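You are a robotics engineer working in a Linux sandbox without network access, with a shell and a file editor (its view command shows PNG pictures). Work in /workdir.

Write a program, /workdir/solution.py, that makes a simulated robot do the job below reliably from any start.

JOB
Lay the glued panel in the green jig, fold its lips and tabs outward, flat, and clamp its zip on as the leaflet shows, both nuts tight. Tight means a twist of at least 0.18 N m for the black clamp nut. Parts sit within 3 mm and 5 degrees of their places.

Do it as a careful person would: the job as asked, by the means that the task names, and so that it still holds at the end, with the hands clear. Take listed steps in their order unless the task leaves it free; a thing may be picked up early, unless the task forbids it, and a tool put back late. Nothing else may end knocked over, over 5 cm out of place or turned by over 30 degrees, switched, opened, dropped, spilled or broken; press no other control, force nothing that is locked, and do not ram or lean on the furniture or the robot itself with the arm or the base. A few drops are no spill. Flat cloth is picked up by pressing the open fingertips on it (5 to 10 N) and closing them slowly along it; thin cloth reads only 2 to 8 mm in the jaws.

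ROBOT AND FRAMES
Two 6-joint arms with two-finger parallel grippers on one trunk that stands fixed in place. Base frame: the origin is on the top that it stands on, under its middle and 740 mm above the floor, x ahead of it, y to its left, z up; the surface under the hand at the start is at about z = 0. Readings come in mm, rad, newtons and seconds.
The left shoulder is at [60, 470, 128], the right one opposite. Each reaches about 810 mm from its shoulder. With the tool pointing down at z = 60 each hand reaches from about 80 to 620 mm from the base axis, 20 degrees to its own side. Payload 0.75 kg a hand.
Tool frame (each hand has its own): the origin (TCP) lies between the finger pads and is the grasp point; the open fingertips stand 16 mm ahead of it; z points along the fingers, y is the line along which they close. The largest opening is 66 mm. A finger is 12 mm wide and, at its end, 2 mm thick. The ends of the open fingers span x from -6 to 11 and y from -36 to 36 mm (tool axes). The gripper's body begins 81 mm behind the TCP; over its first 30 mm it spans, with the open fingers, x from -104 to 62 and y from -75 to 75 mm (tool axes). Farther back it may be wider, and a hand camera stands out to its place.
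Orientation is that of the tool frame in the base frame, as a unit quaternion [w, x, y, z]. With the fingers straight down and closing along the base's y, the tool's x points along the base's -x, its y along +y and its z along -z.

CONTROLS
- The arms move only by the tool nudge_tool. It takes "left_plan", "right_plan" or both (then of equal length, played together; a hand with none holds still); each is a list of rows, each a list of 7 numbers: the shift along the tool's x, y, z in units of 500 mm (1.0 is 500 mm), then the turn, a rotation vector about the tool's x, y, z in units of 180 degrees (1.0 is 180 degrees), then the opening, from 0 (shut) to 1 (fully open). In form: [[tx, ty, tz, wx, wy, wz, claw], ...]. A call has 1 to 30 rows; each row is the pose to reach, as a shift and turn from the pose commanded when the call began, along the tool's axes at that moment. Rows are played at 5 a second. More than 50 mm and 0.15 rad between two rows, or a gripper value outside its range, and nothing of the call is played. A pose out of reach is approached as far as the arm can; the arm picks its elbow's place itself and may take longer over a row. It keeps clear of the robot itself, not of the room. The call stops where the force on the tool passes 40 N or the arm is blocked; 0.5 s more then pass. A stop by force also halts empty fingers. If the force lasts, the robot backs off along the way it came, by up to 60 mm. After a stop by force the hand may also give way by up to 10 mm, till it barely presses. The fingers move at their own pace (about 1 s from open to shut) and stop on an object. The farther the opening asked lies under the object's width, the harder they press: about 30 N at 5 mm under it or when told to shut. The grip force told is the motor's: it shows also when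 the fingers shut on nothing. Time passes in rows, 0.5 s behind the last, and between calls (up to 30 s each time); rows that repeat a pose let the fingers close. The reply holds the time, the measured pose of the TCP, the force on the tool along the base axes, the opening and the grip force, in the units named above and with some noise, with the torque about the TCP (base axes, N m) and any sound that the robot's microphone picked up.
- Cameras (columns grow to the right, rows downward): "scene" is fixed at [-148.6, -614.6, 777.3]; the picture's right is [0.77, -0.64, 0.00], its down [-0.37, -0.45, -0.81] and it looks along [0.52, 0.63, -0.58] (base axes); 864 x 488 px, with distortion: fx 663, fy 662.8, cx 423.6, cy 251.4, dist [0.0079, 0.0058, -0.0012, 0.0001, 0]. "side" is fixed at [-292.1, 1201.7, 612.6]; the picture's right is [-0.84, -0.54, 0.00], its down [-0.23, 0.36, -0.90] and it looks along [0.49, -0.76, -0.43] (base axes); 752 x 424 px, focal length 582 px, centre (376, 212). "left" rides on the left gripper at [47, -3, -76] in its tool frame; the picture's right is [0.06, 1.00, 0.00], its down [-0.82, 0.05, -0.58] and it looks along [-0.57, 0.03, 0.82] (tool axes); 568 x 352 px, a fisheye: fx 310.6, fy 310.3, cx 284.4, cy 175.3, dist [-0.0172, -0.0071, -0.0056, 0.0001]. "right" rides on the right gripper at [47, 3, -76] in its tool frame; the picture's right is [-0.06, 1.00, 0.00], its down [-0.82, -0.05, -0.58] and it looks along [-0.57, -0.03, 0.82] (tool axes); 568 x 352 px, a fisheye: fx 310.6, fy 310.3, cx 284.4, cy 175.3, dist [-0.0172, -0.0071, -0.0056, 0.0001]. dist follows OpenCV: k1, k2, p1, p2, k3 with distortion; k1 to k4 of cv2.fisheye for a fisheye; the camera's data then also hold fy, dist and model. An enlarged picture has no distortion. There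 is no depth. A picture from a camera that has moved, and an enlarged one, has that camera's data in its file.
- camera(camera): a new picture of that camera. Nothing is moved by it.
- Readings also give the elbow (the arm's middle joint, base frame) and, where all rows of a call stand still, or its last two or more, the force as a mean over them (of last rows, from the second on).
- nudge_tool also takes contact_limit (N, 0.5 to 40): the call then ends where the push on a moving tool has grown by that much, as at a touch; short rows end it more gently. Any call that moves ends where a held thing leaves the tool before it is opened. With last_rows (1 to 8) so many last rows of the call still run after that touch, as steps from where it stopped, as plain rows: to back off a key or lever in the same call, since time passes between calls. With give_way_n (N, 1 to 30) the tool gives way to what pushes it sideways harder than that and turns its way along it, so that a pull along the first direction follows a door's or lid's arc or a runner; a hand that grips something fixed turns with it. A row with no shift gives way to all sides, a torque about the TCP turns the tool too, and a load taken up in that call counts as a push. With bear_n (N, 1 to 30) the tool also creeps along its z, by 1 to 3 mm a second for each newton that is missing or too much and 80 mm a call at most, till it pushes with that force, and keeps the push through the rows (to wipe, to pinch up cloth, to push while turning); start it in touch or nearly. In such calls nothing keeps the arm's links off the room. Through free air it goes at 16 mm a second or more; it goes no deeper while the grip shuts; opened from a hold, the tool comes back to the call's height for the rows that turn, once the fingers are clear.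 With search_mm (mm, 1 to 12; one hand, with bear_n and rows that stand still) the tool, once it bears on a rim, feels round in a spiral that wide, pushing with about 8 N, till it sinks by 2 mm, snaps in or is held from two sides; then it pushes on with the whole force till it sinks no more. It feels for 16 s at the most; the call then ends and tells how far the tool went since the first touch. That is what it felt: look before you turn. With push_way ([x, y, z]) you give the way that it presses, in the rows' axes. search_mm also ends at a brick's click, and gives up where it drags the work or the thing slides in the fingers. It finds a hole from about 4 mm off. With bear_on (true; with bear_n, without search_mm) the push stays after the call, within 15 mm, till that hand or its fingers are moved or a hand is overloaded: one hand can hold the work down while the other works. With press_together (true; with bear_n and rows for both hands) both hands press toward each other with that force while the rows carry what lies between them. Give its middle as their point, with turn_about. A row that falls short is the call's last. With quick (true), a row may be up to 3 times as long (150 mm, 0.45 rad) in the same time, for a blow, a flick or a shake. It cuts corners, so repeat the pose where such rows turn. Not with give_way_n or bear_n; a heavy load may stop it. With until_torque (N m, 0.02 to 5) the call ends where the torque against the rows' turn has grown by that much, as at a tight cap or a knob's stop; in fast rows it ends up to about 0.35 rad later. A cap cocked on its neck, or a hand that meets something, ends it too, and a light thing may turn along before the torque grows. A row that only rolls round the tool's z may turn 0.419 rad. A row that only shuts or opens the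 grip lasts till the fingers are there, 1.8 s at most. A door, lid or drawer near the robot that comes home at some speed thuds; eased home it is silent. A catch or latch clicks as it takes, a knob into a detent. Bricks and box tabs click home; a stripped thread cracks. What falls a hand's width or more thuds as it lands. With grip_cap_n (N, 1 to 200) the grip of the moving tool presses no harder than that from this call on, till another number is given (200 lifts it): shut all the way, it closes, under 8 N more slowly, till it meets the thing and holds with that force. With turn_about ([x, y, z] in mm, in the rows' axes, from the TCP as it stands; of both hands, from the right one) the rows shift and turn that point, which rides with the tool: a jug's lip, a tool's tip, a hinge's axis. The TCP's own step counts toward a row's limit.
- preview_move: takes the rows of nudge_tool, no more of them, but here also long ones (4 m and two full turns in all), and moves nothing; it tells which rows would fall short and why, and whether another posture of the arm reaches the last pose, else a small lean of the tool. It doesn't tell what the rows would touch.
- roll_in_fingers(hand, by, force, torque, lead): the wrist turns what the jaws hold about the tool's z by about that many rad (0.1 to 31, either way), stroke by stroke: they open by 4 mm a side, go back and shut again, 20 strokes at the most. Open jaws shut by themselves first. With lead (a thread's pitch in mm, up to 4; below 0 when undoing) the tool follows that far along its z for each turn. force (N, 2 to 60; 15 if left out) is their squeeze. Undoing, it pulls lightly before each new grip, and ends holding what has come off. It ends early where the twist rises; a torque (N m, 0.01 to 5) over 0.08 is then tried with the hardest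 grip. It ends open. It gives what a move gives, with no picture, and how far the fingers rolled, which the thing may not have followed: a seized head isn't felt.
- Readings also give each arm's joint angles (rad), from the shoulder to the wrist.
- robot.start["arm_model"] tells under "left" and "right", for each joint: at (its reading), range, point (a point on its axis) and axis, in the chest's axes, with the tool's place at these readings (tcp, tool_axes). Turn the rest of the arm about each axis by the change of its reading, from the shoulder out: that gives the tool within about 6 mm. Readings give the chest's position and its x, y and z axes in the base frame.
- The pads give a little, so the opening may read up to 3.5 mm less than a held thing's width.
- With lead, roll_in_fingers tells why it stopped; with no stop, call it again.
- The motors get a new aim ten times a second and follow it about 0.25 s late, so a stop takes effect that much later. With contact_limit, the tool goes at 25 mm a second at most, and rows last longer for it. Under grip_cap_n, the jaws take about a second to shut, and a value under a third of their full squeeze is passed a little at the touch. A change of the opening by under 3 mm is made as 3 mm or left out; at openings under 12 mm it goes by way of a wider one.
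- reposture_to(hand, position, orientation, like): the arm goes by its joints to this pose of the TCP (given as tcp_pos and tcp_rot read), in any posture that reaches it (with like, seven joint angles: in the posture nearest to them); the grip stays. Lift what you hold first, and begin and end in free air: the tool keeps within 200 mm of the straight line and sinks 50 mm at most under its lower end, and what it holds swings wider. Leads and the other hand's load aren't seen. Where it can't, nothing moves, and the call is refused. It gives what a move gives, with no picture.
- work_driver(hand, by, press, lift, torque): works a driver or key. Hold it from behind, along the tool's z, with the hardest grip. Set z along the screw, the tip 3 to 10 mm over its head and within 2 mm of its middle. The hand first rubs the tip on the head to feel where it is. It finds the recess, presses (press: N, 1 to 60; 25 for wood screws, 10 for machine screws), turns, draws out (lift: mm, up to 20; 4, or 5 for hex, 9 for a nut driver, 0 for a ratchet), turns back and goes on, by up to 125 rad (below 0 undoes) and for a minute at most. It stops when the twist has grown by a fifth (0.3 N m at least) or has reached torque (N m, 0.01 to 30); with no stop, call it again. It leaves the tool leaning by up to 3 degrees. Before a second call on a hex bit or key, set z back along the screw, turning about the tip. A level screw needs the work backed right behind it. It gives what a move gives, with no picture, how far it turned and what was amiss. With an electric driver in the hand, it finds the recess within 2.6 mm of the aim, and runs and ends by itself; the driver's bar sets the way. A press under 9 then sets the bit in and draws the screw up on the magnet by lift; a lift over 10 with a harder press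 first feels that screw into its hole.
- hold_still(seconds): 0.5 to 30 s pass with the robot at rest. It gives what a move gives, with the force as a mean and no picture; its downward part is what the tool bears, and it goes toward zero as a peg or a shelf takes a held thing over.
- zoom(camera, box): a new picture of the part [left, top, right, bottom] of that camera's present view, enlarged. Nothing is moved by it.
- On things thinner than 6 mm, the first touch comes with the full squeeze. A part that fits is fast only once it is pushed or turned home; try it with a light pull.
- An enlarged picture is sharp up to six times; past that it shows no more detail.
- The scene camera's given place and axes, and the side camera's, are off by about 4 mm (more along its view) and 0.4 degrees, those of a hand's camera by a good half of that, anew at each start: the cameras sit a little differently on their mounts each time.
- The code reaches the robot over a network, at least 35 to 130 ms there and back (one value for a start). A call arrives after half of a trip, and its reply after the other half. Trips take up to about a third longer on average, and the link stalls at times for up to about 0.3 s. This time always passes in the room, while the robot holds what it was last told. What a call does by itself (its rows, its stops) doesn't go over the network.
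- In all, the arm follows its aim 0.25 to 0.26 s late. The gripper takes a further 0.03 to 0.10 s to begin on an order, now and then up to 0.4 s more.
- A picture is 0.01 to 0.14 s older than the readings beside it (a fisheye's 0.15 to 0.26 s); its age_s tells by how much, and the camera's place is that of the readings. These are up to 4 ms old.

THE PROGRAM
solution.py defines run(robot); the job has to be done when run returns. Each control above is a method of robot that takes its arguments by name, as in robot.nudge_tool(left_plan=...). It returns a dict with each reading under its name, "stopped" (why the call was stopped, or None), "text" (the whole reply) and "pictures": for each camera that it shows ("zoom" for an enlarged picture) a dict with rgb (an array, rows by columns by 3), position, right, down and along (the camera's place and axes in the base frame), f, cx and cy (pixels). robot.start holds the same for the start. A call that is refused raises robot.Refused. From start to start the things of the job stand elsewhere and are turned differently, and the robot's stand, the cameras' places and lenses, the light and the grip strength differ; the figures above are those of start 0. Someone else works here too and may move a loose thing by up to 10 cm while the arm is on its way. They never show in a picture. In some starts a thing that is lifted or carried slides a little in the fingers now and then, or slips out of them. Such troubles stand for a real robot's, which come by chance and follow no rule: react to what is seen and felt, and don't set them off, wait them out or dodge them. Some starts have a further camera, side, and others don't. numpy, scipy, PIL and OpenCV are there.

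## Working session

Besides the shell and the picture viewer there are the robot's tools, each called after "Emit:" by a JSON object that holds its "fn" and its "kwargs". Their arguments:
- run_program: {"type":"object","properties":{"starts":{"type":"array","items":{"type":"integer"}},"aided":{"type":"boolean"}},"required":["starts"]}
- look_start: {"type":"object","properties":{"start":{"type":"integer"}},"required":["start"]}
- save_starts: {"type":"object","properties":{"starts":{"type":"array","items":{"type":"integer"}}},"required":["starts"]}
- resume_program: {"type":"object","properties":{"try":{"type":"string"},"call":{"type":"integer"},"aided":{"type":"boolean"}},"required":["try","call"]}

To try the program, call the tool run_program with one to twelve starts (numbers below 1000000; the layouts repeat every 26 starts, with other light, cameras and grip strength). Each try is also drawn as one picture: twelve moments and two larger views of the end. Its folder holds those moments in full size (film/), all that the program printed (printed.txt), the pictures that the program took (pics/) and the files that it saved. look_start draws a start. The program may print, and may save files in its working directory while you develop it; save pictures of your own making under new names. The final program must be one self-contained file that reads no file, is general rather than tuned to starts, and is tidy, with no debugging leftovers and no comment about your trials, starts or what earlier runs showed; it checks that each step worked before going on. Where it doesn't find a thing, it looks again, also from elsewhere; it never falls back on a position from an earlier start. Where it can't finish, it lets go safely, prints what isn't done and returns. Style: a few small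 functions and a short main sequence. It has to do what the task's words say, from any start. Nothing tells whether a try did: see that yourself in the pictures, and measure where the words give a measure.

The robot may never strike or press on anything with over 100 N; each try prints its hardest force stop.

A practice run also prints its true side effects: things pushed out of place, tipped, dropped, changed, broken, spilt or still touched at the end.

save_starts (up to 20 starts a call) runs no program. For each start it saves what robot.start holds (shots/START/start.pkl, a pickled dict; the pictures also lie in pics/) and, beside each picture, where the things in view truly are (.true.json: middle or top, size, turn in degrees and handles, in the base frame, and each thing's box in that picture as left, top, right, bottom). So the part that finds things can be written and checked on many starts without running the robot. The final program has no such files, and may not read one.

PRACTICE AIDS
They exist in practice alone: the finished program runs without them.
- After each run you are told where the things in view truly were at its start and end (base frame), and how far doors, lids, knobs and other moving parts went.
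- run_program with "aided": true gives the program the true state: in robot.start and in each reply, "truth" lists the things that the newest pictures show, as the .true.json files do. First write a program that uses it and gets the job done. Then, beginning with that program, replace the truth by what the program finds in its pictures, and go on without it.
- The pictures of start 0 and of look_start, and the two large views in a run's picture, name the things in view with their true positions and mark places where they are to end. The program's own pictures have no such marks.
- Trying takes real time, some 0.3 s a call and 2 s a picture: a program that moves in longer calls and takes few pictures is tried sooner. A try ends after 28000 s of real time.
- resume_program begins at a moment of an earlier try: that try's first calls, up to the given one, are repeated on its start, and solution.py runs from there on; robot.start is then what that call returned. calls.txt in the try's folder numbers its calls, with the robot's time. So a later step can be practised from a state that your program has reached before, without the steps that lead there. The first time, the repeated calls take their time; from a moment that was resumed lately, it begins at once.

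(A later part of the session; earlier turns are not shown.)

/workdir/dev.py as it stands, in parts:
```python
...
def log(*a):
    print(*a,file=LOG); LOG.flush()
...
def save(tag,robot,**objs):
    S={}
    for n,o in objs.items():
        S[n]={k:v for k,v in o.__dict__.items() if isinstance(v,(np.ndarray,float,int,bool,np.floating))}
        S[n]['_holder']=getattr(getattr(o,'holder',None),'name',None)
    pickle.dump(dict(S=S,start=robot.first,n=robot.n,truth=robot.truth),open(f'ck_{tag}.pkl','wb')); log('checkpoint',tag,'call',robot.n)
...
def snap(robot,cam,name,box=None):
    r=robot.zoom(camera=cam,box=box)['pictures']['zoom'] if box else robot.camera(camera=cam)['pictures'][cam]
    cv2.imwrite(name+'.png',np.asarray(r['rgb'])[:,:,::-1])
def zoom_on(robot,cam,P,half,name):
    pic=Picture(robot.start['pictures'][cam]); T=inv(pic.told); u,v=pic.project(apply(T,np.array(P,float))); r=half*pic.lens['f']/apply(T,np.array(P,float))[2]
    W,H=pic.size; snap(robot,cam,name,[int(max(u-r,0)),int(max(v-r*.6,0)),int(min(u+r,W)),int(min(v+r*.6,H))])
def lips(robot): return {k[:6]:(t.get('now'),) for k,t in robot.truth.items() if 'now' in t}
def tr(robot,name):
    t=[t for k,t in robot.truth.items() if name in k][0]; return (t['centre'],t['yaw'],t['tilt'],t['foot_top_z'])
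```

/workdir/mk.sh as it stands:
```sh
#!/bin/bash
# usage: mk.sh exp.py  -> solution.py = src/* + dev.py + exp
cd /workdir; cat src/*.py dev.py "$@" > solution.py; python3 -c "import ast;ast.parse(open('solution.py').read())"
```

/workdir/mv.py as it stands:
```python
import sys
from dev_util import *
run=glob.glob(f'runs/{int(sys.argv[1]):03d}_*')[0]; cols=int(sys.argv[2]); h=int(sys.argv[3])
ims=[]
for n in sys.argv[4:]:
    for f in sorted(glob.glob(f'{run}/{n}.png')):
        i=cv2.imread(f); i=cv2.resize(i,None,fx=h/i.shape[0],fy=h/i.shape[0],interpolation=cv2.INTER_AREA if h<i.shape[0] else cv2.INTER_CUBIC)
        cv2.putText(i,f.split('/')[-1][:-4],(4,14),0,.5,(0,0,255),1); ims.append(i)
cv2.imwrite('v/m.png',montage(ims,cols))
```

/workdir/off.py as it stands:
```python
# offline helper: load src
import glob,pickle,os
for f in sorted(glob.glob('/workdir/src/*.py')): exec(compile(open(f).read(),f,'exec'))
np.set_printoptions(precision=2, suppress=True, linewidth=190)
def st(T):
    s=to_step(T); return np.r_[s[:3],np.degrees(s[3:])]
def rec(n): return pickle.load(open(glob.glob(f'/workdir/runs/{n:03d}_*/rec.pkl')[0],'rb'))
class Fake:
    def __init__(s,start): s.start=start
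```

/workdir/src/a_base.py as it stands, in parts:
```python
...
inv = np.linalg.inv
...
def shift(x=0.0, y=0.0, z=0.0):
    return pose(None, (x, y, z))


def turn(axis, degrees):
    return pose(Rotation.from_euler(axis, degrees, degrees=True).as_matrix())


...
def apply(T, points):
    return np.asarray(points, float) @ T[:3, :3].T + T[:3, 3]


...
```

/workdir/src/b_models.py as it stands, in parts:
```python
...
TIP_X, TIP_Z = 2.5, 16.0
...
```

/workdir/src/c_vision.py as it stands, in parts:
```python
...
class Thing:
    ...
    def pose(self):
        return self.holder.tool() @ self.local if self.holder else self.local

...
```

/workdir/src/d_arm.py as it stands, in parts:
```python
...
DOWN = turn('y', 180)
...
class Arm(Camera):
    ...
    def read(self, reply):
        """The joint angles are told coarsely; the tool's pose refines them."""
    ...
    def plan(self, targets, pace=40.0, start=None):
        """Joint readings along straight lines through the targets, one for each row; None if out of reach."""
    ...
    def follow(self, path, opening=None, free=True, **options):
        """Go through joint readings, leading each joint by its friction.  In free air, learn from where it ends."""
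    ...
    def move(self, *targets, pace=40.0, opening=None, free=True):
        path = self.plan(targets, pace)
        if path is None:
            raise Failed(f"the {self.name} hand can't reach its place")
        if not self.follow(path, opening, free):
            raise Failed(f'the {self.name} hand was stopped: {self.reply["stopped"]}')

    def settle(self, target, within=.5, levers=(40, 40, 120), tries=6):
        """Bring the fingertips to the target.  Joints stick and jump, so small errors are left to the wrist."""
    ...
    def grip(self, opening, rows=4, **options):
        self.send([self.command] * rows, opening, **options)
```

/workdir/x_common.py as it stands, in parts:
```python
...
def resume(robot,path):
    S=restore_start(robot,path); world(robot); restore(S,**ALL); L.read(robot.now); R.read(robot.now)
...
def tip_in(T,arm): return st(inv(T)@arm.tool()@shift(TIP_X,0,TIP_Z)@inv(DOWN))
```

View /workdir/v/m.png

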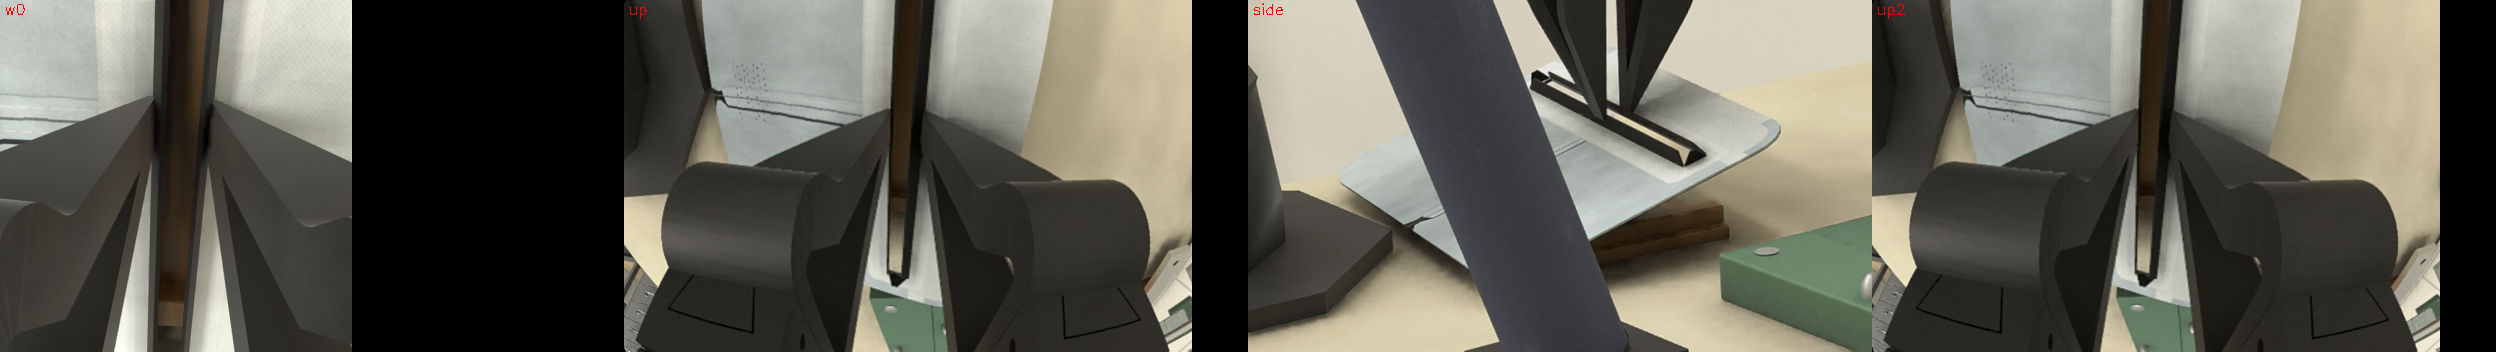

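```bash
cd /workdir && cat > e3.py <<'EOF'
def main(robot):
    resume(robot,'015*/ck_a.pkl')
    def at(z): return panel.pose@shift(24.4,0,z)@turn('y',20)@turn('z',-90)@DOWN@shift(-TIP_X,0,-TIP_Z)
    L.move(at(14),opening=9); L.grip(9,6)
    L.settle(at(12)); log(tip_in(panel.pose,L),L.width); snap(robot,'left','z0',[180,60,380,260])
    L.move(at(2),pace=3); log(tip_in(panel.pose,L),L.force,lips(robot)); snap(robot,'left','z1',[180,60,380,260])
    for w in (0,):
        L.grip(w,10); snap(robot,'left',f'w{w}',[180,60,380,260]); log(w,L.width,L.reply['left_grip_force'],lips(robot),tr(robot,'purse'),tip_in(panel.pose,L))
    L.move(at(40),pace=5); snap(robot,'left','up'); log(L.width,lips(robot),tr(robot,'purse'))
    zoom_on(robot,'side',panel.pose[:3,3],130,'side')
    L.read(robot.hold_still(seconds=20)); snap(robot,'left','up2'); log(L.width,lips(robot),tr(robot,'purse'))
EOF
./mk.sh x_common.py e3.py
```

```text
(no output)
```

Emit:
{"fn": "resume_program", "kwargs": {"try": "015_start4", "call": 17, "aided": true}}

```text
start 4: the program crashed; ended at 44 s after 11 calls; force stops 0; side effects: zp panel is still touched; picture: runs/018_start4/film.png
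truly, at the start (base frame, mm): glued purse panel middle [232.0, 416.0, 15.0], turned -99.0 degrees; black zip middle [355.0, -118.0, 17.0], turned -20.0 degrees; white stiffener frame middle [332.0, -179.0, 15.0], turned -20.0 degrees; red press pad middle [438.0, 115.0, 17.0], turned -90.0 degrees; press bar middle [502.0, 115.0, 18.0], turned -90.0 degrees; black clamp nut middle [439.0, 270.0, 8.0], turned 130.0 degrees; black clamp nut middle [502.0, 337.0, 8.0], turned -74.0 degrees; letter e type middle [388.0, -467.0, 20.0], turned -90.0 degrees; letter r type middle [388.0, -511.0, 20.0], turned 90.0 degrees; letter t type middle [442.0, -489.0, 20.0], turned -90.0 degrees; letter m type middle [442.0, -533.0, 20.0], turned -90.0 degrees; slotted plate middle [370.0, -365.0, 17.0], turned 0.0 degrees; type board middle [415.0, -555.0, 5.0], turned -90.0 degrees; plate rest middle [370.0, -365.0, 7.0], turned -90.0 degrees; leaflet middle [609.0, -555.0, 133.0], turned -90.0 degrees; upper window lip middle [269.0, 410.0, 19.0], turned to 68.0 degrees (shut 0.0, open 110.0)
truly, at the end (base frame, mm): glued purse panel middle [231.0, 416.0, 15.0], turned -99.0 degrees; black zip middle [355.0, -118.0, 17.0], turned -20.0 degrees; white stiffener frame middle [332.0, -179.0, 15.0], turned -20.0 degrees; red press pad middle [438.0, 115.0, 17.0], turned -90.0 degrees; press bar middle [502.0, 115.0, 18.0], turned -90.0 degrees; black clamp nut middle [439.0, 270.0, 8.0], turned 130.0 degrees; black clamp nut middle [502.0, 337.0, 8.0], turned -74.0 degrees; lower window lip middle [256.0, 412.0, 19.0], turned to 109.4 degrees (shut 0.0, open 110.0); upper window lip middle [267.0, 410.0, 19.0], turned to 68.0 degrees (shut 0.0, open 110.0); panel rest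 middle [232.0, 416.0, 7.0], turned -99.0 degrees; second end tab middle [248.0, 326.0, 18.0], turned to 68.0 degrees (shut 0.0, open 110.0); first end tab middle [274.0, 496.0, 18.0], turned to 68.0 degrees (shut 0.0, open 110.0); letter e type middle [388.0, -467.0, 20.0], turned -90.0 degrees; letter r type middle [388.0, -511.0, 20.0], turned 90.0 degrees; letter t type middle [442.0, -489.0, 20.0], turned -90.0 degrees; letter m type middle [442.0, -533.0, 20.0], turned -90.0 degrees
truly, parts that move: upper window lip turns from 0 (shut) to 110 (open) degrees: 68 at the start, 68 to 68 on the way, 68 at the end; lower window lip turns from 0 (shut) to 110 (open) degrees: 68 at the start, 68 to 110 on the way, 109.4 at the end; second end tab turns from 0 (shut) to 110 (open) degrees: 68 at the start, 68 to 68 on the way, 68 at the end; first end tab turns from 0 (shut) to 110 (open) degrees: 68 at the start, 68 to 68 on the way, 68 at the end
Traceback (most recent call last):
  File "solution.py", line 656, in run
    try: main(robot)
         ~~~~^^^^^^^
  File "solution.py", line 709, in main
    L.move(at(40),pace=5); snap(robot,'left','up'); log(L.width,lips(robot),tr(robot,'purse'))
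    ~~~~~~^^^^^^^^^^^^^^^
  File "solution.py", line 603, in move
    raise Failed(f'the {self.name} hand was stopped: {self.reply["stopped"]}')
<run_path>.Failed: the left hand was stopped: stopped in row 6 (left hand): the held thing left the tool; the commanded pose is now the measured one
```

```bash
cd /workdir && cat runs/018*/log.txt; python3 mv.py 18 3 352 z0 z1 w0 up side up2
```

```text
[ 24.55  -0.05  12.21 -15.45  15.78 -89.1 ] 10.1
[ 24.54   0.19   3.12 -15.65  15.67 -88.95] [ 2.5  0.1 -0.1] {'upper ': (68.0,), 'second': (68.0,), 'lower ': (68.0,), 'first ': (68.0,)}
0 0.0 23.2 {'upper ': (68.0,), 'second': (68.0,), 'lower ': (110.0,), 'first ': (68.0,)} ([231.0, 416.0, 15.0], -98.0, 0, [14.0, 16.0]) [ 24.6   -0.25   3.13 -15.74  15.57 -88.88]
```

View /workdir/v/m.png

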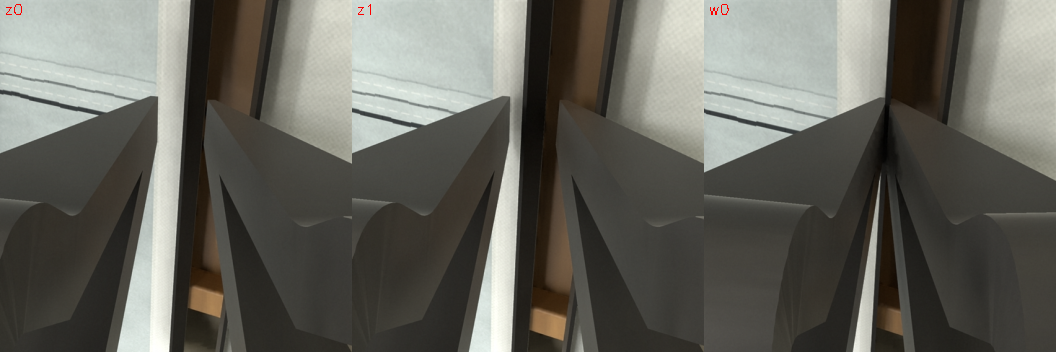

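```bash
cd /workdir
cat > e3.py <<'EOF'
def main(robot):
    resume(robot,'015*/ck_a.pkl')
    def at(z): return panel.pose@shift(47,0,z)@turn('y',7)@turn('z',-90)@DOWN@shift(-TIP_X,0,-TIP_Z)
    L.move(at(20),opening=58); L.grip(58,6)
    L.settle(at(10)); log(tip_in(panel.pose,L),L.width)
    L.move(at(-.5),pace=3); log(tip_in(panel.pose,L),L.force,lips(robot)); snap(robot,'left','z1')
    for w in (0,):
        L.grip(w,10,grip_cap_n=12); snap(robot,'left',f'w{w}'); log(w,L.width,L.reply['left_grip_force'],lips(robot),tr(robot,'purse'),tip_in(panel.pose,L))
    L.move(at(45),pace=5); snap(robot,'left','up'); log(L.width,lips(robot),tr(robot,'purse'))
    zoom_on(robot,'side',panel.pose[:3,3],130,'side')
    L.read(robot.hold_still(seconds=20)); snap(robot,'left','up2'); log(L.width,lips(robot),tr(robot,'purse'))
    L.move(jig.pose@shift(-30.5,0,70)@inv(panel.pose)@at(0)); snap(robot,'left','up3'); log(L.width,lips(robot),tr(robot,'purse'))
EOF
./mk.sh x_common.py e3.py
```

```text
(no output)
```

Emit:
{"fn": "resume_program", "kwargs": {"try": "015_start4", "call": 17, "aided": true}}

```text
start 4: the program crashed; ended at 50 s after 13 calls; force stops 0; side effects: none; picture: runs/019_start4/film.png
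truly, at the start (base frame, mm): glued purse panel middle [232.0, 416.0, 15.0], turned -99.0 degrees; black zip middle [355.0, -118.0, 17.0], turned -20.0 degrees; white stiffener frame middle [332.0, -179.0, 15.0], turned -20.0 degrees; red press pad middle [438.0, 115.0, 17.0], turned -90.0 degrees; press bar middle [502.0, 115.0, 18.0], turned -90.0 degrees; black clamp nut middle [439.0, 270.0, 8.0], turned 130.0 degrees; black clamp nut middle [502.0, 337.0, 8.0], turned -74.0 degrees; letter e type middle [388.0, -467.0, 20.0], turned -90.0 degrees; letter r type middle [388.0, -511.0, 20.0], turned 90.0 degrees; letter t type middle [442.0, -489.0, 20.0], turned -90.0 degrees; letter m type middle [442.0, -533.0, 20.0], turned -90.0 degrees; slotted plate middle [370.0, -365.0, 17.0], turned 0.0 degrees; type board middle [415.0, -555.0, 5.0], turned -90.0 degrees; plate rest middle [370.0, -365.0, 7.0], turned -90.0 degrees; leaflet middle [609.0, -555.0, 133.0], turned -90.0 degrees; upper window lip middle [269.0, 410.0, 19.0], turned to 68.0 degrees (shut 0.0, open 110.0)
truly, at the end (base frame, mm): glued purse panel middle [232.0, 416.0, 15.0], turned -98.0 degrees; black zip middle [355.0, -118.0, 17.0], turned -20.0 degrees; white stiffener frame middle [332.0, -179.0, 15.0], turned -20.0 degrees; red press pad middle [438.0, 115.0, 17.0], turned -90.0 degrees; press bar middle [502.0, 115.0, 18.0], turned -90.0 degrees; black clamp nut middle [439.0, 270.0, 8.0], turned 130.0 degrees; black clamp nut middle [502.0, 337.0, 8.0], turned -74.0 degrees; upper window lip middle [269.0, 411.0, 19.0], turned to 68.0 degrees (shut 0.0, open 110.0); lower window lip middle [258.0, 412.0, 19.0], turned to 110.0 degrees (shut 0.0, open 110.0); panel rest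 middle [232.0, 416.0, 7.0], turned -99.0 degrees; second end tab middle [250.0, 326.0, 18.0], turned to 68.0 degrees (shut 0.0, open 110.0); first end tab middle [274.0, 497.0, 18.0], turned to 68.0 degrees (shut 0.0, open 110.0); letter e type middle [388.0, -467.0, 20.0], turned -90.0 degrees; letter r type middle [388.0, -511.0, 20.0], turned 90.0 degrees; letter t type middle [442.0, -489.0, 20.0], turned -90.0 degrees; letter m type middle [442.0, -533.0, 20.0], turned -90.0 degrees
truly, parts that move: upper window lip turns from 0 (shut) to 110 (open) degrees: 68 at the start, 68 to 68 on the way, 68 at the end; lower window lip turns from 0 (shut) to 110 (open) degrees: 68 at the start, 68 to 110 on the way, 110 at the end; second end tab turns from 0 (shut) to 110 (open) degrees: 68 at the start, 68 to 68 on the way, 68 at the end; first end tab turns from 0 (shut) to 110 (open) degrees: 68 at the start, 68 to 68 on the way, 68 at the end
Traceback (most recent call last):
  File "solution.py", line 656, in run
    try: main(robot)
         ~~~~^^^^^^^
  File "solution.py", line 709, in main
    L.move(at(45),pace=5); snap(robot,'left','up'); log(L.width,lips(robot),tr(robot,'purse'))
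    ~~~~~~^^^^^^^^^^^^^^^
  File "solution.py", line 603, in move
    raise Failed(f'the {self.name} hand was stopped: {self.reply["stopped"]}')
<run_path>.Failed: the left hand was stopped: stopped in row 12 (left hand): the held thing left the tool; the commanded pose is now the measured one
```

```bash
cd /workdir && cat runs/019*/log.txt; python3 mv.py 19 3 352 z1 w0 up side up2 up3
```

```text
[ 47.75  -0.05  10.68  -5.34   5.31 -90.  ] 57.4
[ 45.94   0.32  -1.2   -5.69   5.63 -90.05] [ 1.1 -2.   0.3] {'upper ': (68.0,), 'second': (68.0,), 'lower ': (68.0,), 'first ': (68.0,)}
0 44.2 10.7 {'upper ': (68.0,), 'second': (68.0,), 'lower ': (100.2,), 'first ': (68.0,)} ([231.0, 416.0, 15.0], -99.0, 0, [14.0, 16.0]) [ 46.13   0.54  -1.06  -5.48   5.69 -89.91]
```

View /workdir/v/m.png

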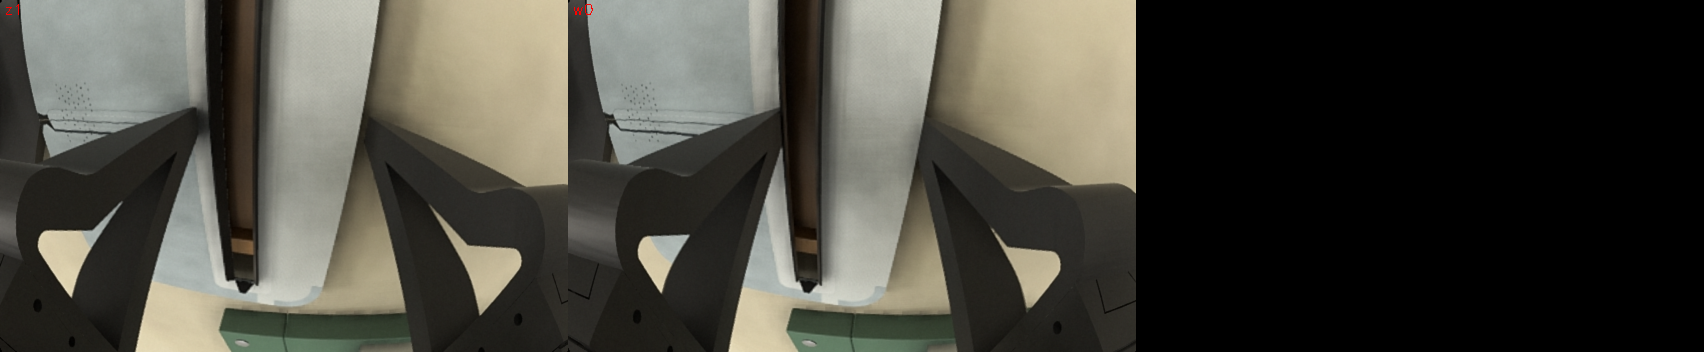

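```bash
cd /workdir && ls runs/019*/film; cat runs/019*/calls.txt | tail -8; python3 - <<'EOF'
exec(open('off.py').read())
for n in (18,19):
    D=rec(n); print(D['calls'][-1][2]['text'][:900])
EOF
```

```text
00_28s.png
01_28s.png
02_33s.png
03_33s.png
04_33s.png
05_39s.png
06_39s.png
07_46s.png
08_46s.png
09_46s.png
10_50s.png
11_50s.png
23 37.1 s nudge_tool
24 38.6 s nudge_tool
25 40.0 s nudge_tool
26 42.0 s nudge_tool
27 42.1 s camera
28 45.6 s nudge_tool
29 45.8 s camera
30 49.5 s nudge_tool
t: 43.5
left_tcp_pos: [261.6, 411.7, 54.9]
left_tcp_rot: [-0.142, 0.746, 0.642, -0.1]
left_contact_force: [-1.9, -0.4, -0.2]
left_wrist_torque: [0.05, -0.03, -0.03]
left_gripper_width: 0.0
left_grip_force: 18.3
left_joint angles: [0.272, -0.049, 0.0, 2.297, 0.009, 1.244, -1.452]
left_elbow: [103.0, 457.9, 431.0]
right_tcp_pos: [396.1, -469.8, 204.1]
right_tcp_rot: [-0.003, 0.002, 1.0, 0.0]
right_contact_force: [0.4, 1.4, 1.3]
right_wrist_torque: [0.02, 0.11, 0.0]
right_gripper_width: 66.1
right_grip_force: 0.1
right_joint angles: [0.0, -0.068, 0.0, 1.731, 0.0, 1.487, 0.002]
right_elbow: [98.9, -469.9, 431.0]
left joints allow a turn about the tool's z of: [1.571, -4.363]
chest position: [0.0, -0.0, 128.0]
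chest axes: [[1.0, 0.0, 0.0], [0.0, 1.0, 0.0], [0.0, 0.0, 1.0]]
stopped in row 6 (left hand): the held thing left the tool; the commanded pose is now the measured one
t: 49.5
left_tcp_pos: [280.8, 408.6, 76.3]
left_tcp_rot: [-0.058, 0.754, 0.654, -0.027]
left_contact_force: [-0.8, 0.2, -1.9]
left_wrist_torque: [-0.01, -0.29, -0.03]
left_gripper_width: 6.2
left_grip_force: 0.0
left_joint angles: [0.286, -0.195, 0.0, 2.328, -0.019, 1.136, -1.417]
left_elbow: [59.9, 470.1, 434.0]
right_tcp_pos: [396.1, -469.5, 204.2]
right_tcp_rot: [-0.003, 0.001, 1.0, 0.0]
right_contact_force: [1.1, 0.8, 0.4]
right_wrist_torque: [0.02, 0.13, -0.01]
right_gripper_width: 66.1
right_grip_force: 0.0
right_joint angles: [0.0, -0.068, 0.0, 1.731, 0.0, 1.489, 0.002]
right_elbow: [98.9, -469.9, 431.0]
left joints allow a turn about the tool's z of: [1.571, -4.363]
chest position: [0.0, -0.0, 128.0]
chest axes: [[1.0, 0.0, 0.0], [0.0, 1.0, 0.0], [0.0, 0.0, 1.0]]
stopped in row 12 (left hand): the held thing left the tool; the commanded pose is now the measured one
```

View /workdir/runs/019_start4/film.png

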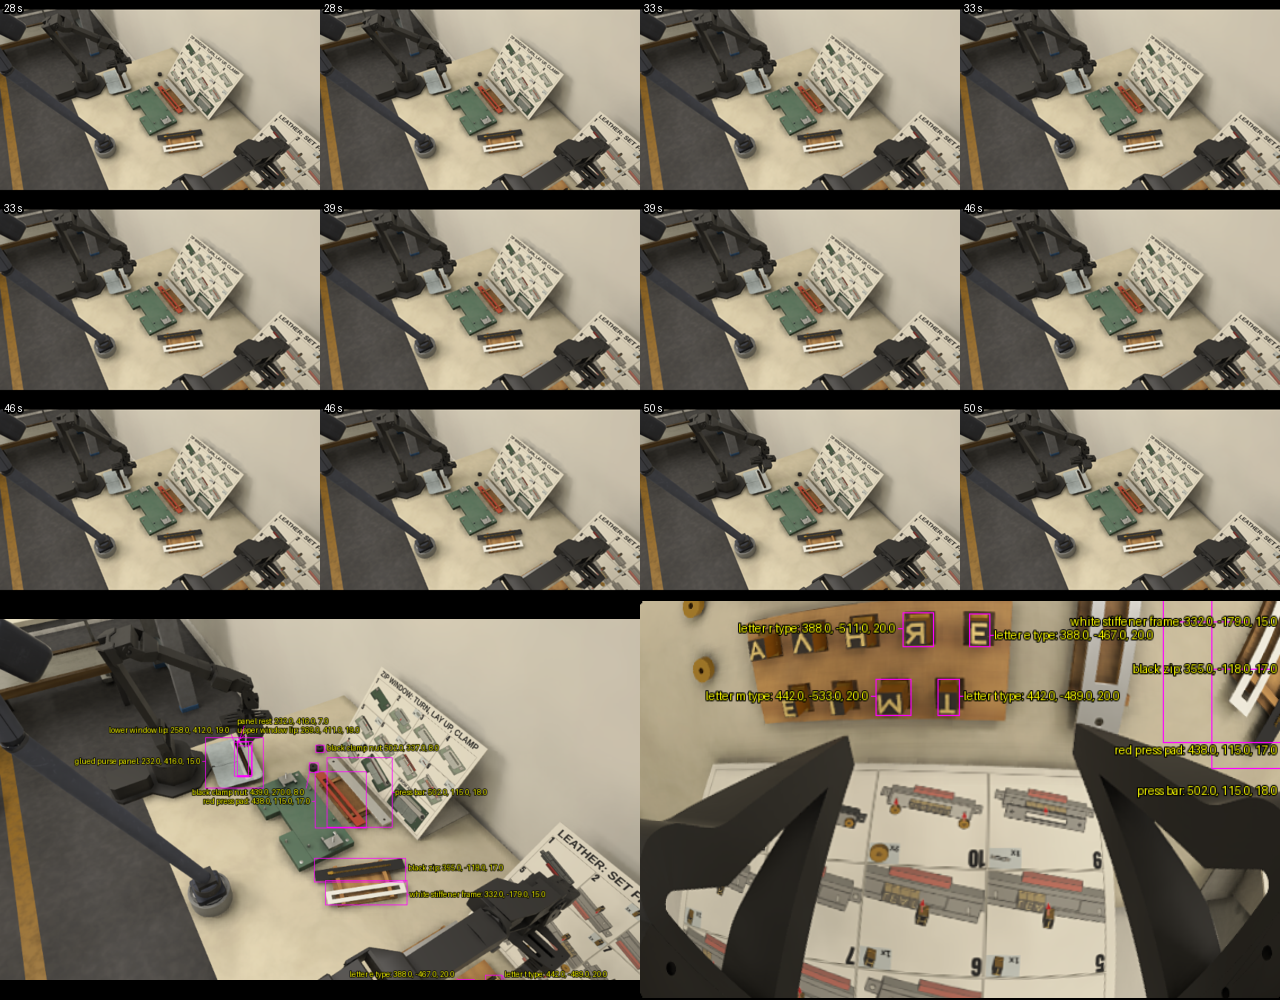

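```bash
cd /workdir && cat > e3.py <<'EOF'
def main(robot):
    resume(robot,'015*/ck_a.pkl')
    def at(z): return panel.pose@shift(47,0,z)@turn('y',7)@turn('z',-90)@DOWN@shift(-TIP_X,0,-TIP_Z)
    L.move(at(20),opening=58); L.grip(58,6)
    L.settle(at(10)); log(tip_in(panel.pose,L),L.width)
    L.move(at(-.5),pace=3); log(tip_in(panel.pose,L),L.force,lips(robot)); snap(robot,'left','z1')
    L.grip(0,10,grip_cap_n=12); log(L.width,L.reply['left_grip_force'],lips(robot),tr(robot,'purse'),tip_in(panel.pose,L))
    for z in (3,6,10,15,20,25,30,30,30):
        L.follow(L.plan([at(z)],5),free=False); log(z,L.reply['t'],L.width,L.reply['left_grip_force'],lips(robot),tr(robot,'purse'),tip_in(panel.pose,L)[:3],L.reply['stopped'])
        if z in (10,20): zoom_on(robot,'side',apply(panel.pose,(47,0,z)),50,f'side{z}')
EOF
./mk.sh x_common.py e3.py
```

```text
(no output)
```

Emit:
{"fn": "resume_program", "kwargs": {"try": "015_start4", "call": 17, "aided": true}}

```text
start 4: the program ran to its end; ended at 57 s after 22 calls; force stops 0; side effects: zp panel is still touched; picture: runs/020_start4/film.png
truly, at the start (base frame, mm): glued purse panel middle [232.0, 416.0, 15.0], turned -99.0 degrees; black zip middle [355.0, -118.0, 17.0], turned -20.0 degrees; white stiffener frame middle [332.0, -179.0, 15.0], turned -20.0 degrees; red press pad middle [438.0, 115.0, 17.0], turned -90.0 degrees; press bar middle [502.0, 115.0, 18.0], turned -90.0 degrees; black clamp nut middle [439.0, 270.0, 8.0], turned 130.0 degrees; black clamp nut middle [502.0, 337.0, 8.0], turned -74.0 degrees; letter e type middle [388.0, -467.0, 20.0], turned -90.0 degrees; letter r type middle [388.0, -511.0, 20.0], turned 90.0 degrees; letter t type middle [442.0,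 -489.0, 20.0], turned -90.0 degrees; letter m type middle [442.0, -533.0, 20.0], turned -90.0 degrees; slotted plate middle [370.0, -365.0, 17.0], turned 0.0 degrees; type board middle [415.0, -555.0, 5.0], turned -90.0 degrees; plate rest middle [370.0, -365.0, 7.0], turned -90.0 degrees; leaflet middle [609.0, -555.0, 133.0], turned -90.0 degrees; upper window lip middle [269.0, 410.0, 19.0], turned to 68.0 degrees (shut 0.0, open 110.0)
truly, at the end (base frame, mm): glued purse panel middle [227.0, 416.0, 31.0], turned -99.0 degrees; black zip middle [355.0, -118.0, 17.0], turned -20.0 degrees; white stiffener frame middle [332.0, -179.0, 15.0], turned -20.0 degrees; red press pad middle [438.0, 115.0, 17.0], turned -90.0 degrees; press bar middle [502.0, 115.0, 18.0], turned -90.0 degrees; black clamp nut middle [439.0, 270.0, 8.0], turned 130.0 degrees; black clamp nut middle [502.0, 337.0, 8.0], turned -74.0 degrees; upper window lip middle [264.0, 410.0, 43.0], turned to 0.3 degrees (shut 0.0, open 110.0); lower window lip middle [251.0, 412.0, 42.0], turned to 110.0 degrees (shut 0.0, open 110.0); panel rest middle [232.0, 416.0, 7.0], turned -99.0 degrees; second end tab middle [242.0, 326.0, 43.0], turned to 68.0 degrees (shut 0.0, open 110.0); first end tab middle [268.0, 496.0, 43.0], turned to 68.0 degrees (shut 0.0, open 110.0); letter e type middle [388.0, -467.0, 20.0], turned -90.0 degrees; letter r type middle [388.0, -511.0, 20.0], turned 90.0 degrees; letter t type middle [442.0, -489.0, 20.0], turned -90.0 degrees; letter m type middle [442.0, -533.0, 20.0], turned -90.0 degrees
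truly, parts that move: upper window lip turns from 0 (shut) to 110 (open) degrees: 68 at the start, 0.3 to 68 on the way, 0.3 at the end; lower window lip turns from 0 (shut) to 110 (open) degrees: 68 at the start, 68 to 110 on the way, 110 at the end; second end tab turns from 0 (shut) to 110 (open) degrees: 68 at the start, 68 to 68 on the way, 68 at the end; first end tab turns from 0 (shut) to 110 (open) degrees: 68 at the start, 68 to 68 on the way, 68 at the end
```

```bash
cd /workdir && cat runs/020*/log.txt; python3 mv.py 20 2 452 'side*'
```

```text
[ 46.75  -0.73  10.67  -5.44   5.48 -90.13] 57.4
[ 46.44   0.05  -0.63  -5.55   5.42 -90.01] [ 1.2 -1.2 -1.7] {'upper ': (68.0,), 'second': (68.0,), 'lower ': (68.0,), 'first ': (68.0,)}
44.0 11.5 {'upper ': (68.0,), 'second': (68.0,), 'lower ': (106.9,), 'first ': (68.0,)} ([231.0, 416.0, 15.0], -99.0, 0, [14.0, 16.0]) [ 46.58   0.48  -0.55  -5.37   5.52 -89.83]
3 46.4 44.0 11.6 {'upper ': (68.0,), 'second': (68.0,), 'lower ': (107.0,), 'first ': (68.0,)} ([231.0, 415.0, 18.0], -99.0, 0, [17.0, 19.0]) [46.84 -0.32  3.16] None
6 47.2 44.0 11.2 {'upper ': (68.0,), 'second': (68.0,), 'lower ': (107.0,), 'first ': (68.0,)} ([231.0, 415.0, 22.0], -99.0, 0, [20.0, 23.0]) [45.89 -0.18  6.26] None
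10 48.1 44.0 11.3 {'upper ': (68.0,), 'second': (68.0,), 'lower ': (107.0,), 'first ': (68.0,)} ([231.0, 415.0, 25.0], -99.0, 0, [24.0, 26.0]) [46.13  0.04  9.59] None
15 49.2 44.0 11.1 {'upper ': (68.0,), 'second': (68.0,), 'lower ': (107.1,), 'first ': (68.0,)} ([232.0, 415.0, 30.0], -99.0, 0, [29.0, 31.0]) [46.85  0.01 14.61] None
20 50.2 44.0 11.2 {'upper ': (68.0,), 'second': (68.0,), 'lower ': (110.0,), 'first ': (68.0,)} ([231.0, 416.0, 35.0], -99.0, 0, [33.0, 36.0]) [46.19  0.13 19.67] None
25 52.4 12.9 10.5 {'upper ': (0.3,), 'second': (68.0,), 'lower ': (110.0,), 'first ': (68.0,)} ([229.0, 416.0, 28.0], -98.0, 14, [10.0, 45.0]) [57.58 -0.19 27.39] stopped in row 1 (left hand): the held thing left the tool; the commanded pose is now the measured one
30 54.3 10.6 11.3 {'upper ': (0.3,), 'second': (68.0,), 'lower ': (110.0,), 'first ': (68.0,)} ([227.0, 416.0, 31.0], -99.0, 17, [11.0, 52.0]) [56.61 -0.49 34.52] None
30 55.6 10.4 10.5 {'upper ': (0.3,), 'second': (68.0,), 'lower ': (110.0,), 'first ': (68.0,)} ([227.0, 416.0, 31.0], -99.0, 17, [11.0, 52.0]) [56.59 -0.55 34.51] None
30 56.8 10.4 10.6 {'upper ': (0.3,), 'second': (68.0,), 'lower ': (110.0,), 'first ': (68.0,)} ([227.0, 416.0, 31.0], -99.0, 17, [11.0, 52.0]) [56.57 -0.62 34.3 ] None
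```

View /workdir/v/m.png

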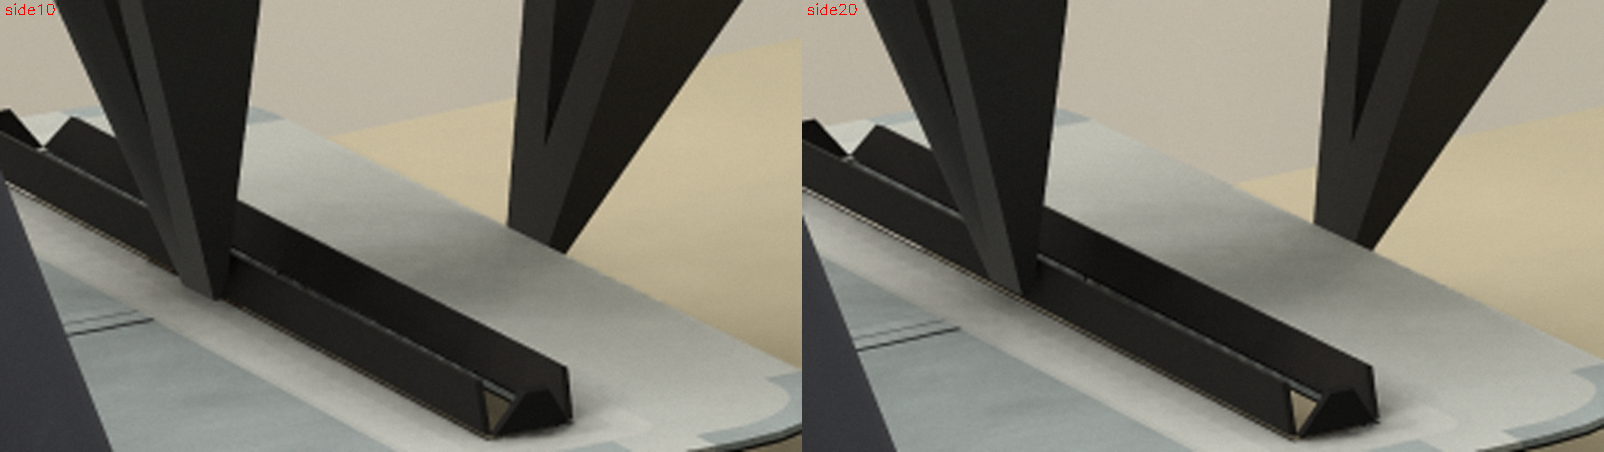

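```bash
cd /workdir && cat > e3.py <<'EOF'
def main(robot):
    resume(robot,'015*/ck_a.pkl')
    def at(z): return panel.pose@shift(47,0,z)@turn('y',7)@turn('z',-90)@DOWN@shift(-TIP_X,0,-TIP_Z)
    L.move(at(20),opening=58); L.grip(58,6)
    L.settle(at(10)); log(tip_in(panel.pose,L),L.width)
    L.move(at(-.5),pace=3); log(tip_in(panel.pose,L),L.force,lips(robot))
    save('b',robot,**ALL)
    L.grip(0,10,grip_cap_n=12); log(L.width,L.reply['left_grip_force'],lips(robot),tr(robot,'purse'),tip_in(panel.pose,L))
    L.move(at(7),pace=3)
    for k in range(8):
        log(k,L.reply['t'],L.width,L.reply['left_grip_force'],lips(robot),tr(robot,'purse'),tip_in(panel.pose,L)[:3],L.reply['stopped'])
        zoom_on(robot,'side',apply(panel.pose,(30,0,10)),25,f'side{k}')
        L.read(robot.hold_still(seconds=2))
EOF
./mk.sh x_common.py e3.py
```

```text
(no output)
```

Emit:
{"fn": "resume_program", "kwargs": {"try": "015_start4", "call": 17, "aided": true}}

```text
start 4: the program ran to its end; ended at 65 s after 24 calls; force stops 0; side effects: zp panel is still touched; zp lip front is still touched; picture: runs/021_start4/film.png
truly, at the start (base frame, mm): glued purse panel middle [232.0, 416.0, 15.0], turned -99.0 degrees; black zip middle [355.0, -118.0, 17.0], turned -20.0 degrees; white stiffener frame middle [332.0, -179.0, 15.0], turned -20.0 degrees; red press pad middle [438.0, 115.0, 17.0], turned -90.0 degrees; press bar middle [502.0, 115.0, 18.0], turned -90.0 degrees; black clamp nut middle [439.0, 270.0, 8.0], turned 130.0 degrees; black clamp nut middle [502.0, 337.0, 8.0], turned -74.0 degrees; letter e type middle [388.0, -467.0, 20.0], turned -90.0 degrees; letter r type middle [388.0, -511.0, 20.0], turned 90.0 degrees; letter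 t type middle [442.0, -489.0, 20.0], turned -90.0 degrees; letter m type middle [442.0, -533.0, 20.0], turned -90.0 degrees; slotted plate middle [370.0, -365.0, 17.0], turned 0.0 degrees; type board middle [415.0, -555.0, 5.0], turned -90.0 degrees; plate rest middle [370.0, -365.0, 7.0], turned -90.0 degrees; leaflet middle [609.0, -555.0, 133.0], turned -90.0 degrees; upper window lip middle [269.0, 410.0, 19.0], turned to 68.0 degrees (shut 0.0, open 110.0)
truly, at the end (base frame, mm): glued purse panel middle [232.0, 416.0, 18.0], turned -99.0 degrees; black zip middle [355.0, -118.0, 17.0], turned -20.0 degrees; white stiffener frame middle [332.0, -179.0, 15.0], turned -20.0 degrees; red press pad middle [438.0, 115.0, 17.0], turned -90.0 degrees; press bar middle [502.0, 115.0, 18.0], turned -90.0 degrees; black clamp nut middle [439.0, 270.0, 8.0], turned 130.0 degrees; black clamp nut middle [502.0, 337.0, 8.0], turned -74.0 degrees; upper window lip middle [269.0, 410.0, 25.0], turned to 68.0 degrees (shut 0.0, open 110.0); lower window lip middle [258.0, 412.0, 24.0], turned to 110.0 degrees (shut 0.0, open 110.0); panel rest middle [233.0, 416.0, 7.0], turned -99.0 degrees; second end tab middle [249.0, 326.0, 24.0], turned to 68.0 degrees (shut 0.0, open 110.0); first end tab middle [275.0, 496.0, 24.0], turned to 68.0 degrees (shut 0.0, open 110.0); letter e type middle [388.0, -467.0, 20.0], turned -90.0 degrees; letter r type middle [388.0, -511.0, 20.0], turned 90.0 degrees; letter t type middle [442.0, -489.0, 20.0], turned -90.0 degrees; letter m type middle [442.0, -533.0, 20.0], turned -90.0 degrees
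truly, parts that move: upper window lip turns from 0 (shut) to 110 (open) degrees: 68 at the start, 68 to 68 on the way, 68 at the end; lower window lip turns from 0 (shut) to 110 (open) degrees: 68 at the start, 68 to 110 on the way, 110 at the end; second end tab turns from 0 (shut) to 110 (open) degrees: 68 at the start, 68 to 68 on the way, 68 at the end; first end tab turns from 0 (shut) to 110 (open) degrees: 68 at the start, 68 to 68 on the way, 68 at the end
```

```bash
cd /workdir && cat runs/021*/log.txt; python3 mv.py 21 4 260 'side*'
```

```text
[ 47.02   0.1   10.97  -5.51   5.69 -89.82] 57.4
[ 46.42  -0.18   0.29  -5.33   5.4  -89.77] [-2.9  1.6 -2. ] {'upper ': (68.0,), 'second': (68.0,), 'lower ': (68.0,), 'first ': (68.0,)}
checkpoint b call 23
43.7 11.3 {'upper ': (68.0,), 'second': (68.0,), 'lower ': (110.0,), 'first ': (68.0,)} ([231.0, 416.0, 15.0], -99.0, 0, [14.0, 16.0]) [ 46.39  -0.21   0.38  -5.37   5.38 -90.07]
0 42.8 43.1 11.0 {'upper ': (68.0,), 'second': (68.0,), 'lower ': (110.0,), 'first ': (68.0,)} ([232.0, 416.0, 18.0], -99.0, 4, [13.0, 23.0]) [47.23 -0.6   7.62] None
1 45.6 43.1 10.8 {'upper ': (68.0,), 'second': (68.0,), 'lower ': (110.0,), 'first ': (68.0,)} ([232.0, 416.0, 18.0], -99.0, 4, [13.0, 23.0]) [47.2  -0.6   7.76] None
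2 48.4 43.1 10.6 {'upper ': (68.0,), 'second': (68.0,), 'lower ': (110.0,), 'first ': (68.0,)} ([232.0, 416.0, 18.0], -99.0, 4, [13.0, 23.0]) [47.22 -0.68  7.84] None
3 51.1 43.1 11.1 {'upper ': (68.0,), 'second': (68.0,), 'lower ': (110.0,), 'first ': (68.0,)} ([232.0, 416.0, 18.0], -99.0, 4, [13.0, 23.0]) [47.23 -0.69  7.91] None
4 53.9 43.1 10.7 {'upper ': (68.0,), 'second': (68.0,), 'lower ': (110.0,), 'first ': (68.0,)} ([232.0, 416.0, 18.0], -99.0, 4, [13.0, 24.0]) [47.33 -0.5   8.15] None
5 56.6 43.1 10.7 {'upper ': (68.0,), 'second': (68.0,), 'lower ': (110.0,), 'first ': (68.0,)} ([232.0, 416.0, 18.0], -99.0, 4, [13.0, 24.0]) [47.58 -0.47  8.35] None
6 59.5 43.1 10.9 {'upper ': (68.0,), 'second': (68.0,), 'lower ': (110.0,), 'first ': (68.0,)} ([232.0, 416.0, 18.0], -99.0, 4, [13.0, 24.0]) [47.81 -0.45  8.46] None
7 62.2 43.1 11.2 {'upper ': (68.0,), 'second': (68.0,), 'lower ': (110.0,), 'first ': (68.0,)} ([232.0, 416.0, 18.0], -99.0, 4, [13.0, 24.0]) [48.09 -0.5   8.48] None
```

View /workdir/v/m.png

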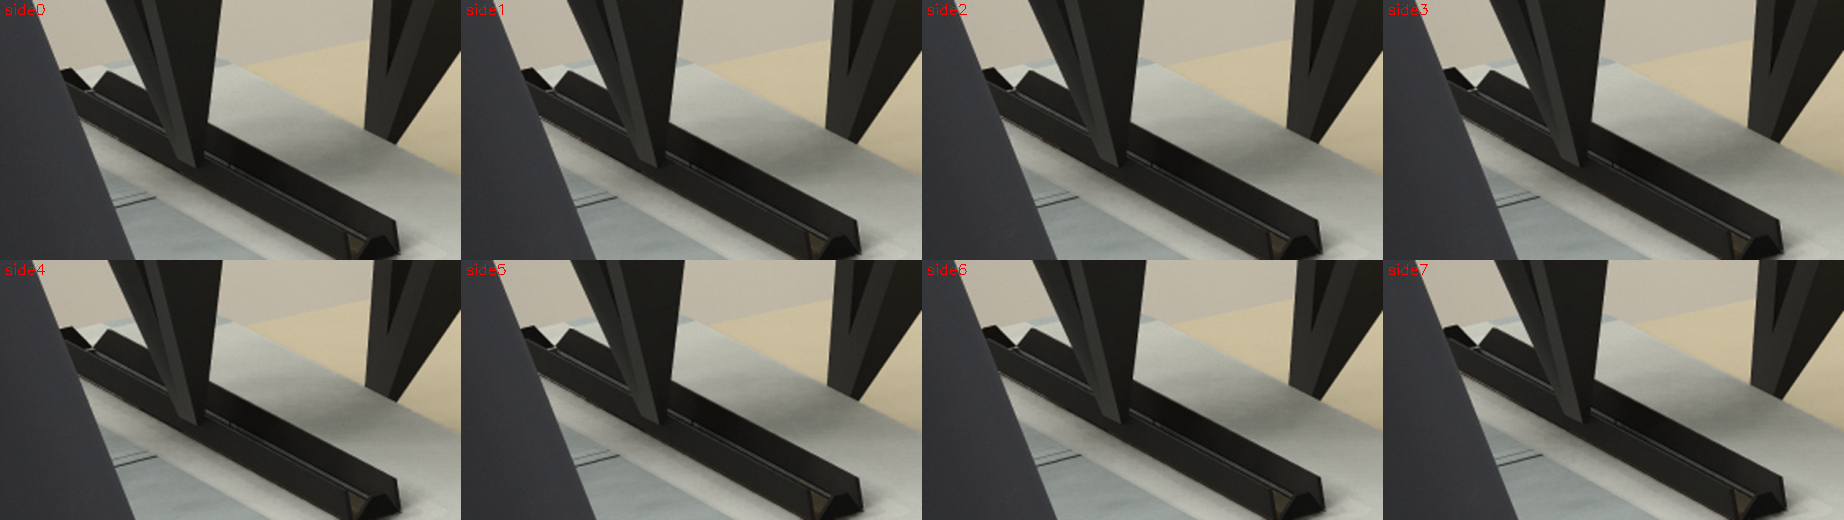

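```bash
cd /workdir
cat > e3.py <<'EOF'
def main(robot):
    resume(robot,'015*/ck_a.pkl')
    def at(z): return panel.pose@shift(52.5,0,z)@turn('z',-90)@DOWN@shift(-TIP_X,0,-TIP_Z)
    def rep(tag): log(tag,L.reply['t'],L.width,L.reply['left_grip_force'],lips(robot),tr(robot,'purse'),tip_in(panel.pose,L)[:3])
    L.move(at(20),opening=41); L.grip(41,6)
    L.settle(at(10)); rep('a')
    L.move(at(-3),pace=3); rep('down'); snap(robot,'left','z1')
    save('b',robot,**ALL)
    L.grip(0,10,grip_cap_n=6); rep('grip'); snap(robot,'left','z2')
    L.move(at(7),pace=3); rep('7'); zoom_on(robot,'side',apply(panel.pose,(45,0,10)),40,f'side0')
    L.move(at(45),pace=5); rep('45')
    L.read(robot.hold_still(seconds=20)); rep('hold');  zoom_on(robot,'side',apply(panel.pose,(45,0,48)),40,f'side1')
    L.move(jig.pose@shift(-30.5,0,70)@inv(panel.pose)@at(0)); snap(robot,'left','z3'); rep('jig')
    save('c',robot,**ALL)
EOF
./mk.sh x_common.py e3.py
```

```text
(no output)
```

Emit:
{"fn": "resume_program", "kwargs": {"try": "015_start4", "call": 17, "aided": true}}

```text
start 4: the program crashed; ended at 51 s after 15 calls; force stops 0; side effects: none; picture: runs/022_start4/film.png
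truly, at the start (base frame, mm): glued purse panel middle [232.0, 416.0, 15.0], turned -99.0 degrees; black zip middle [355.0, -118.0, 17.0], turned -20.0 degrees; white stiffener frame middle [332.0, -179.0, 15.0], turned -20.0 degrees; red press pad middle [438.0, 115.0, 17.0], turned -90.0 degrees; press bar middle [502.0, 115.0, 18.0], turned -90.0 degrees; black clamp nut middle [439.0, 270.0, 8.0], turned 130.0 degrees; black clamp nut middle [502.0, 337.0, 8.0], turned -74.0 degrees; letter e type middle [388.0, -467.0, 20.0], turned -90.0 degrees; letter r type middle [388.0, -511.0, 20.0], turned 90.0 degrees; letter t type middle [442.0, -489.0, 20.0], turned -90.0 degrees; letter m type middle [442.0, -533.0, 20.0], turned -90.0 degrees; slotted plate middle [370.0, -365.0, 17.0], turned 0.0 degrees; type board middle [415.0, -555.0, 5.0], turned -90.0 degrees; plate rest middle [370.0, -365.0, 7.0], turned -90.0 degrees; leaflet middle [609.0, -555.0, 133.0], turned -90.0 degrees; upper window lip middle [269.0, 410.0, 19.0], turned to 68.0 degrees (shut 0.0, open 110.0)
truly, at the end (base frame, mm): glued purse panel middle [233.0, 415.0, 15.0], turned -98.0 degrees; black zip middle [355.0, -118.0, 17.0], turned -20.0 degrees; white stiffener frame middle [332.0, -179.0, 15.0], turned -20.0 degrees; red press pad middle [438.0, 115.0, 17.0], turned -90.0 degrees; press bar middle [502.0, 115.0, 18.0], turned -90.0 degrees; black clamp nut middle [439.0, 270.0, 8.0], turned 130.0 degrees; black clamp nut middle [502.0, 337.0, 8.0], turned -74.0 degrees; upper window lip middle [270.0, 410.0, 18.0], turned to 59.7 degrees (shut 0.0, open 110.0); lower window lip middle [257.0, 412.0, 19.0], turned to 68.0 degrees (shut 0.0, open 110.0); panel rest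 middle [233.0, 416.0, 7.0], turned -99.0 degrees; second end tab middle [250.0, 326.0, 18.0], turned to 68.0 degrees (shut 0.0, open 110.0); first end tab middle [275.0, 496.0, 18.0], turned to 68.0 degrees (shut 0.0, open 110.0); letter e type middle [388.0, -467.0, 20.0], turned -90.0 degrees; letter r type middle [388.0, -511.0, 20.0], turned 90.0 degrees; letter t type middle [442.0, -489.0, 20.0], turned -90.0 degrees; letter m type middle [442.0, -533.0, 20.0], turned -90.0 degrees
truly, parts that move: upper window lip turns from 0 (shut) to 110 (open) degrees: 68 at the start, 59.7 to 68 on the way, 59.7 at the end; lower window lip turns from 0 (shut) to 110 (open) degrees: 68 at the start, 68 to 68 on the way, 68 at the end; second end tab turns from 0 (shut) to 110 (open) degrees: 68 at the start, 68 to 68 on the way, 68 at the end; first end tab turns from 0 (shut) to 110 (open) degrees: 68 at the start, 68 to 68 on the way, 68 at the end
Traceback (most recent call last):
  File "solution.py", line 656, in run
    try: main(robot)
         ~~~~^^^^^^^
  File "solution.py", line 711, in main
    L.move(at(45),pace=5); rep('45')
    ~~~~~~^^^^^^^^^^^^^^^
  File "solution.py", line 603, in move
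    raise Failed(f'the {self.name} hand was stopped: {self.reply["stopped"]}')
<run_path>.Failed: the left hand was stopped: stopped in row 9 (left hand): the held thing left the tool; the commanded pose is now the measured one
```

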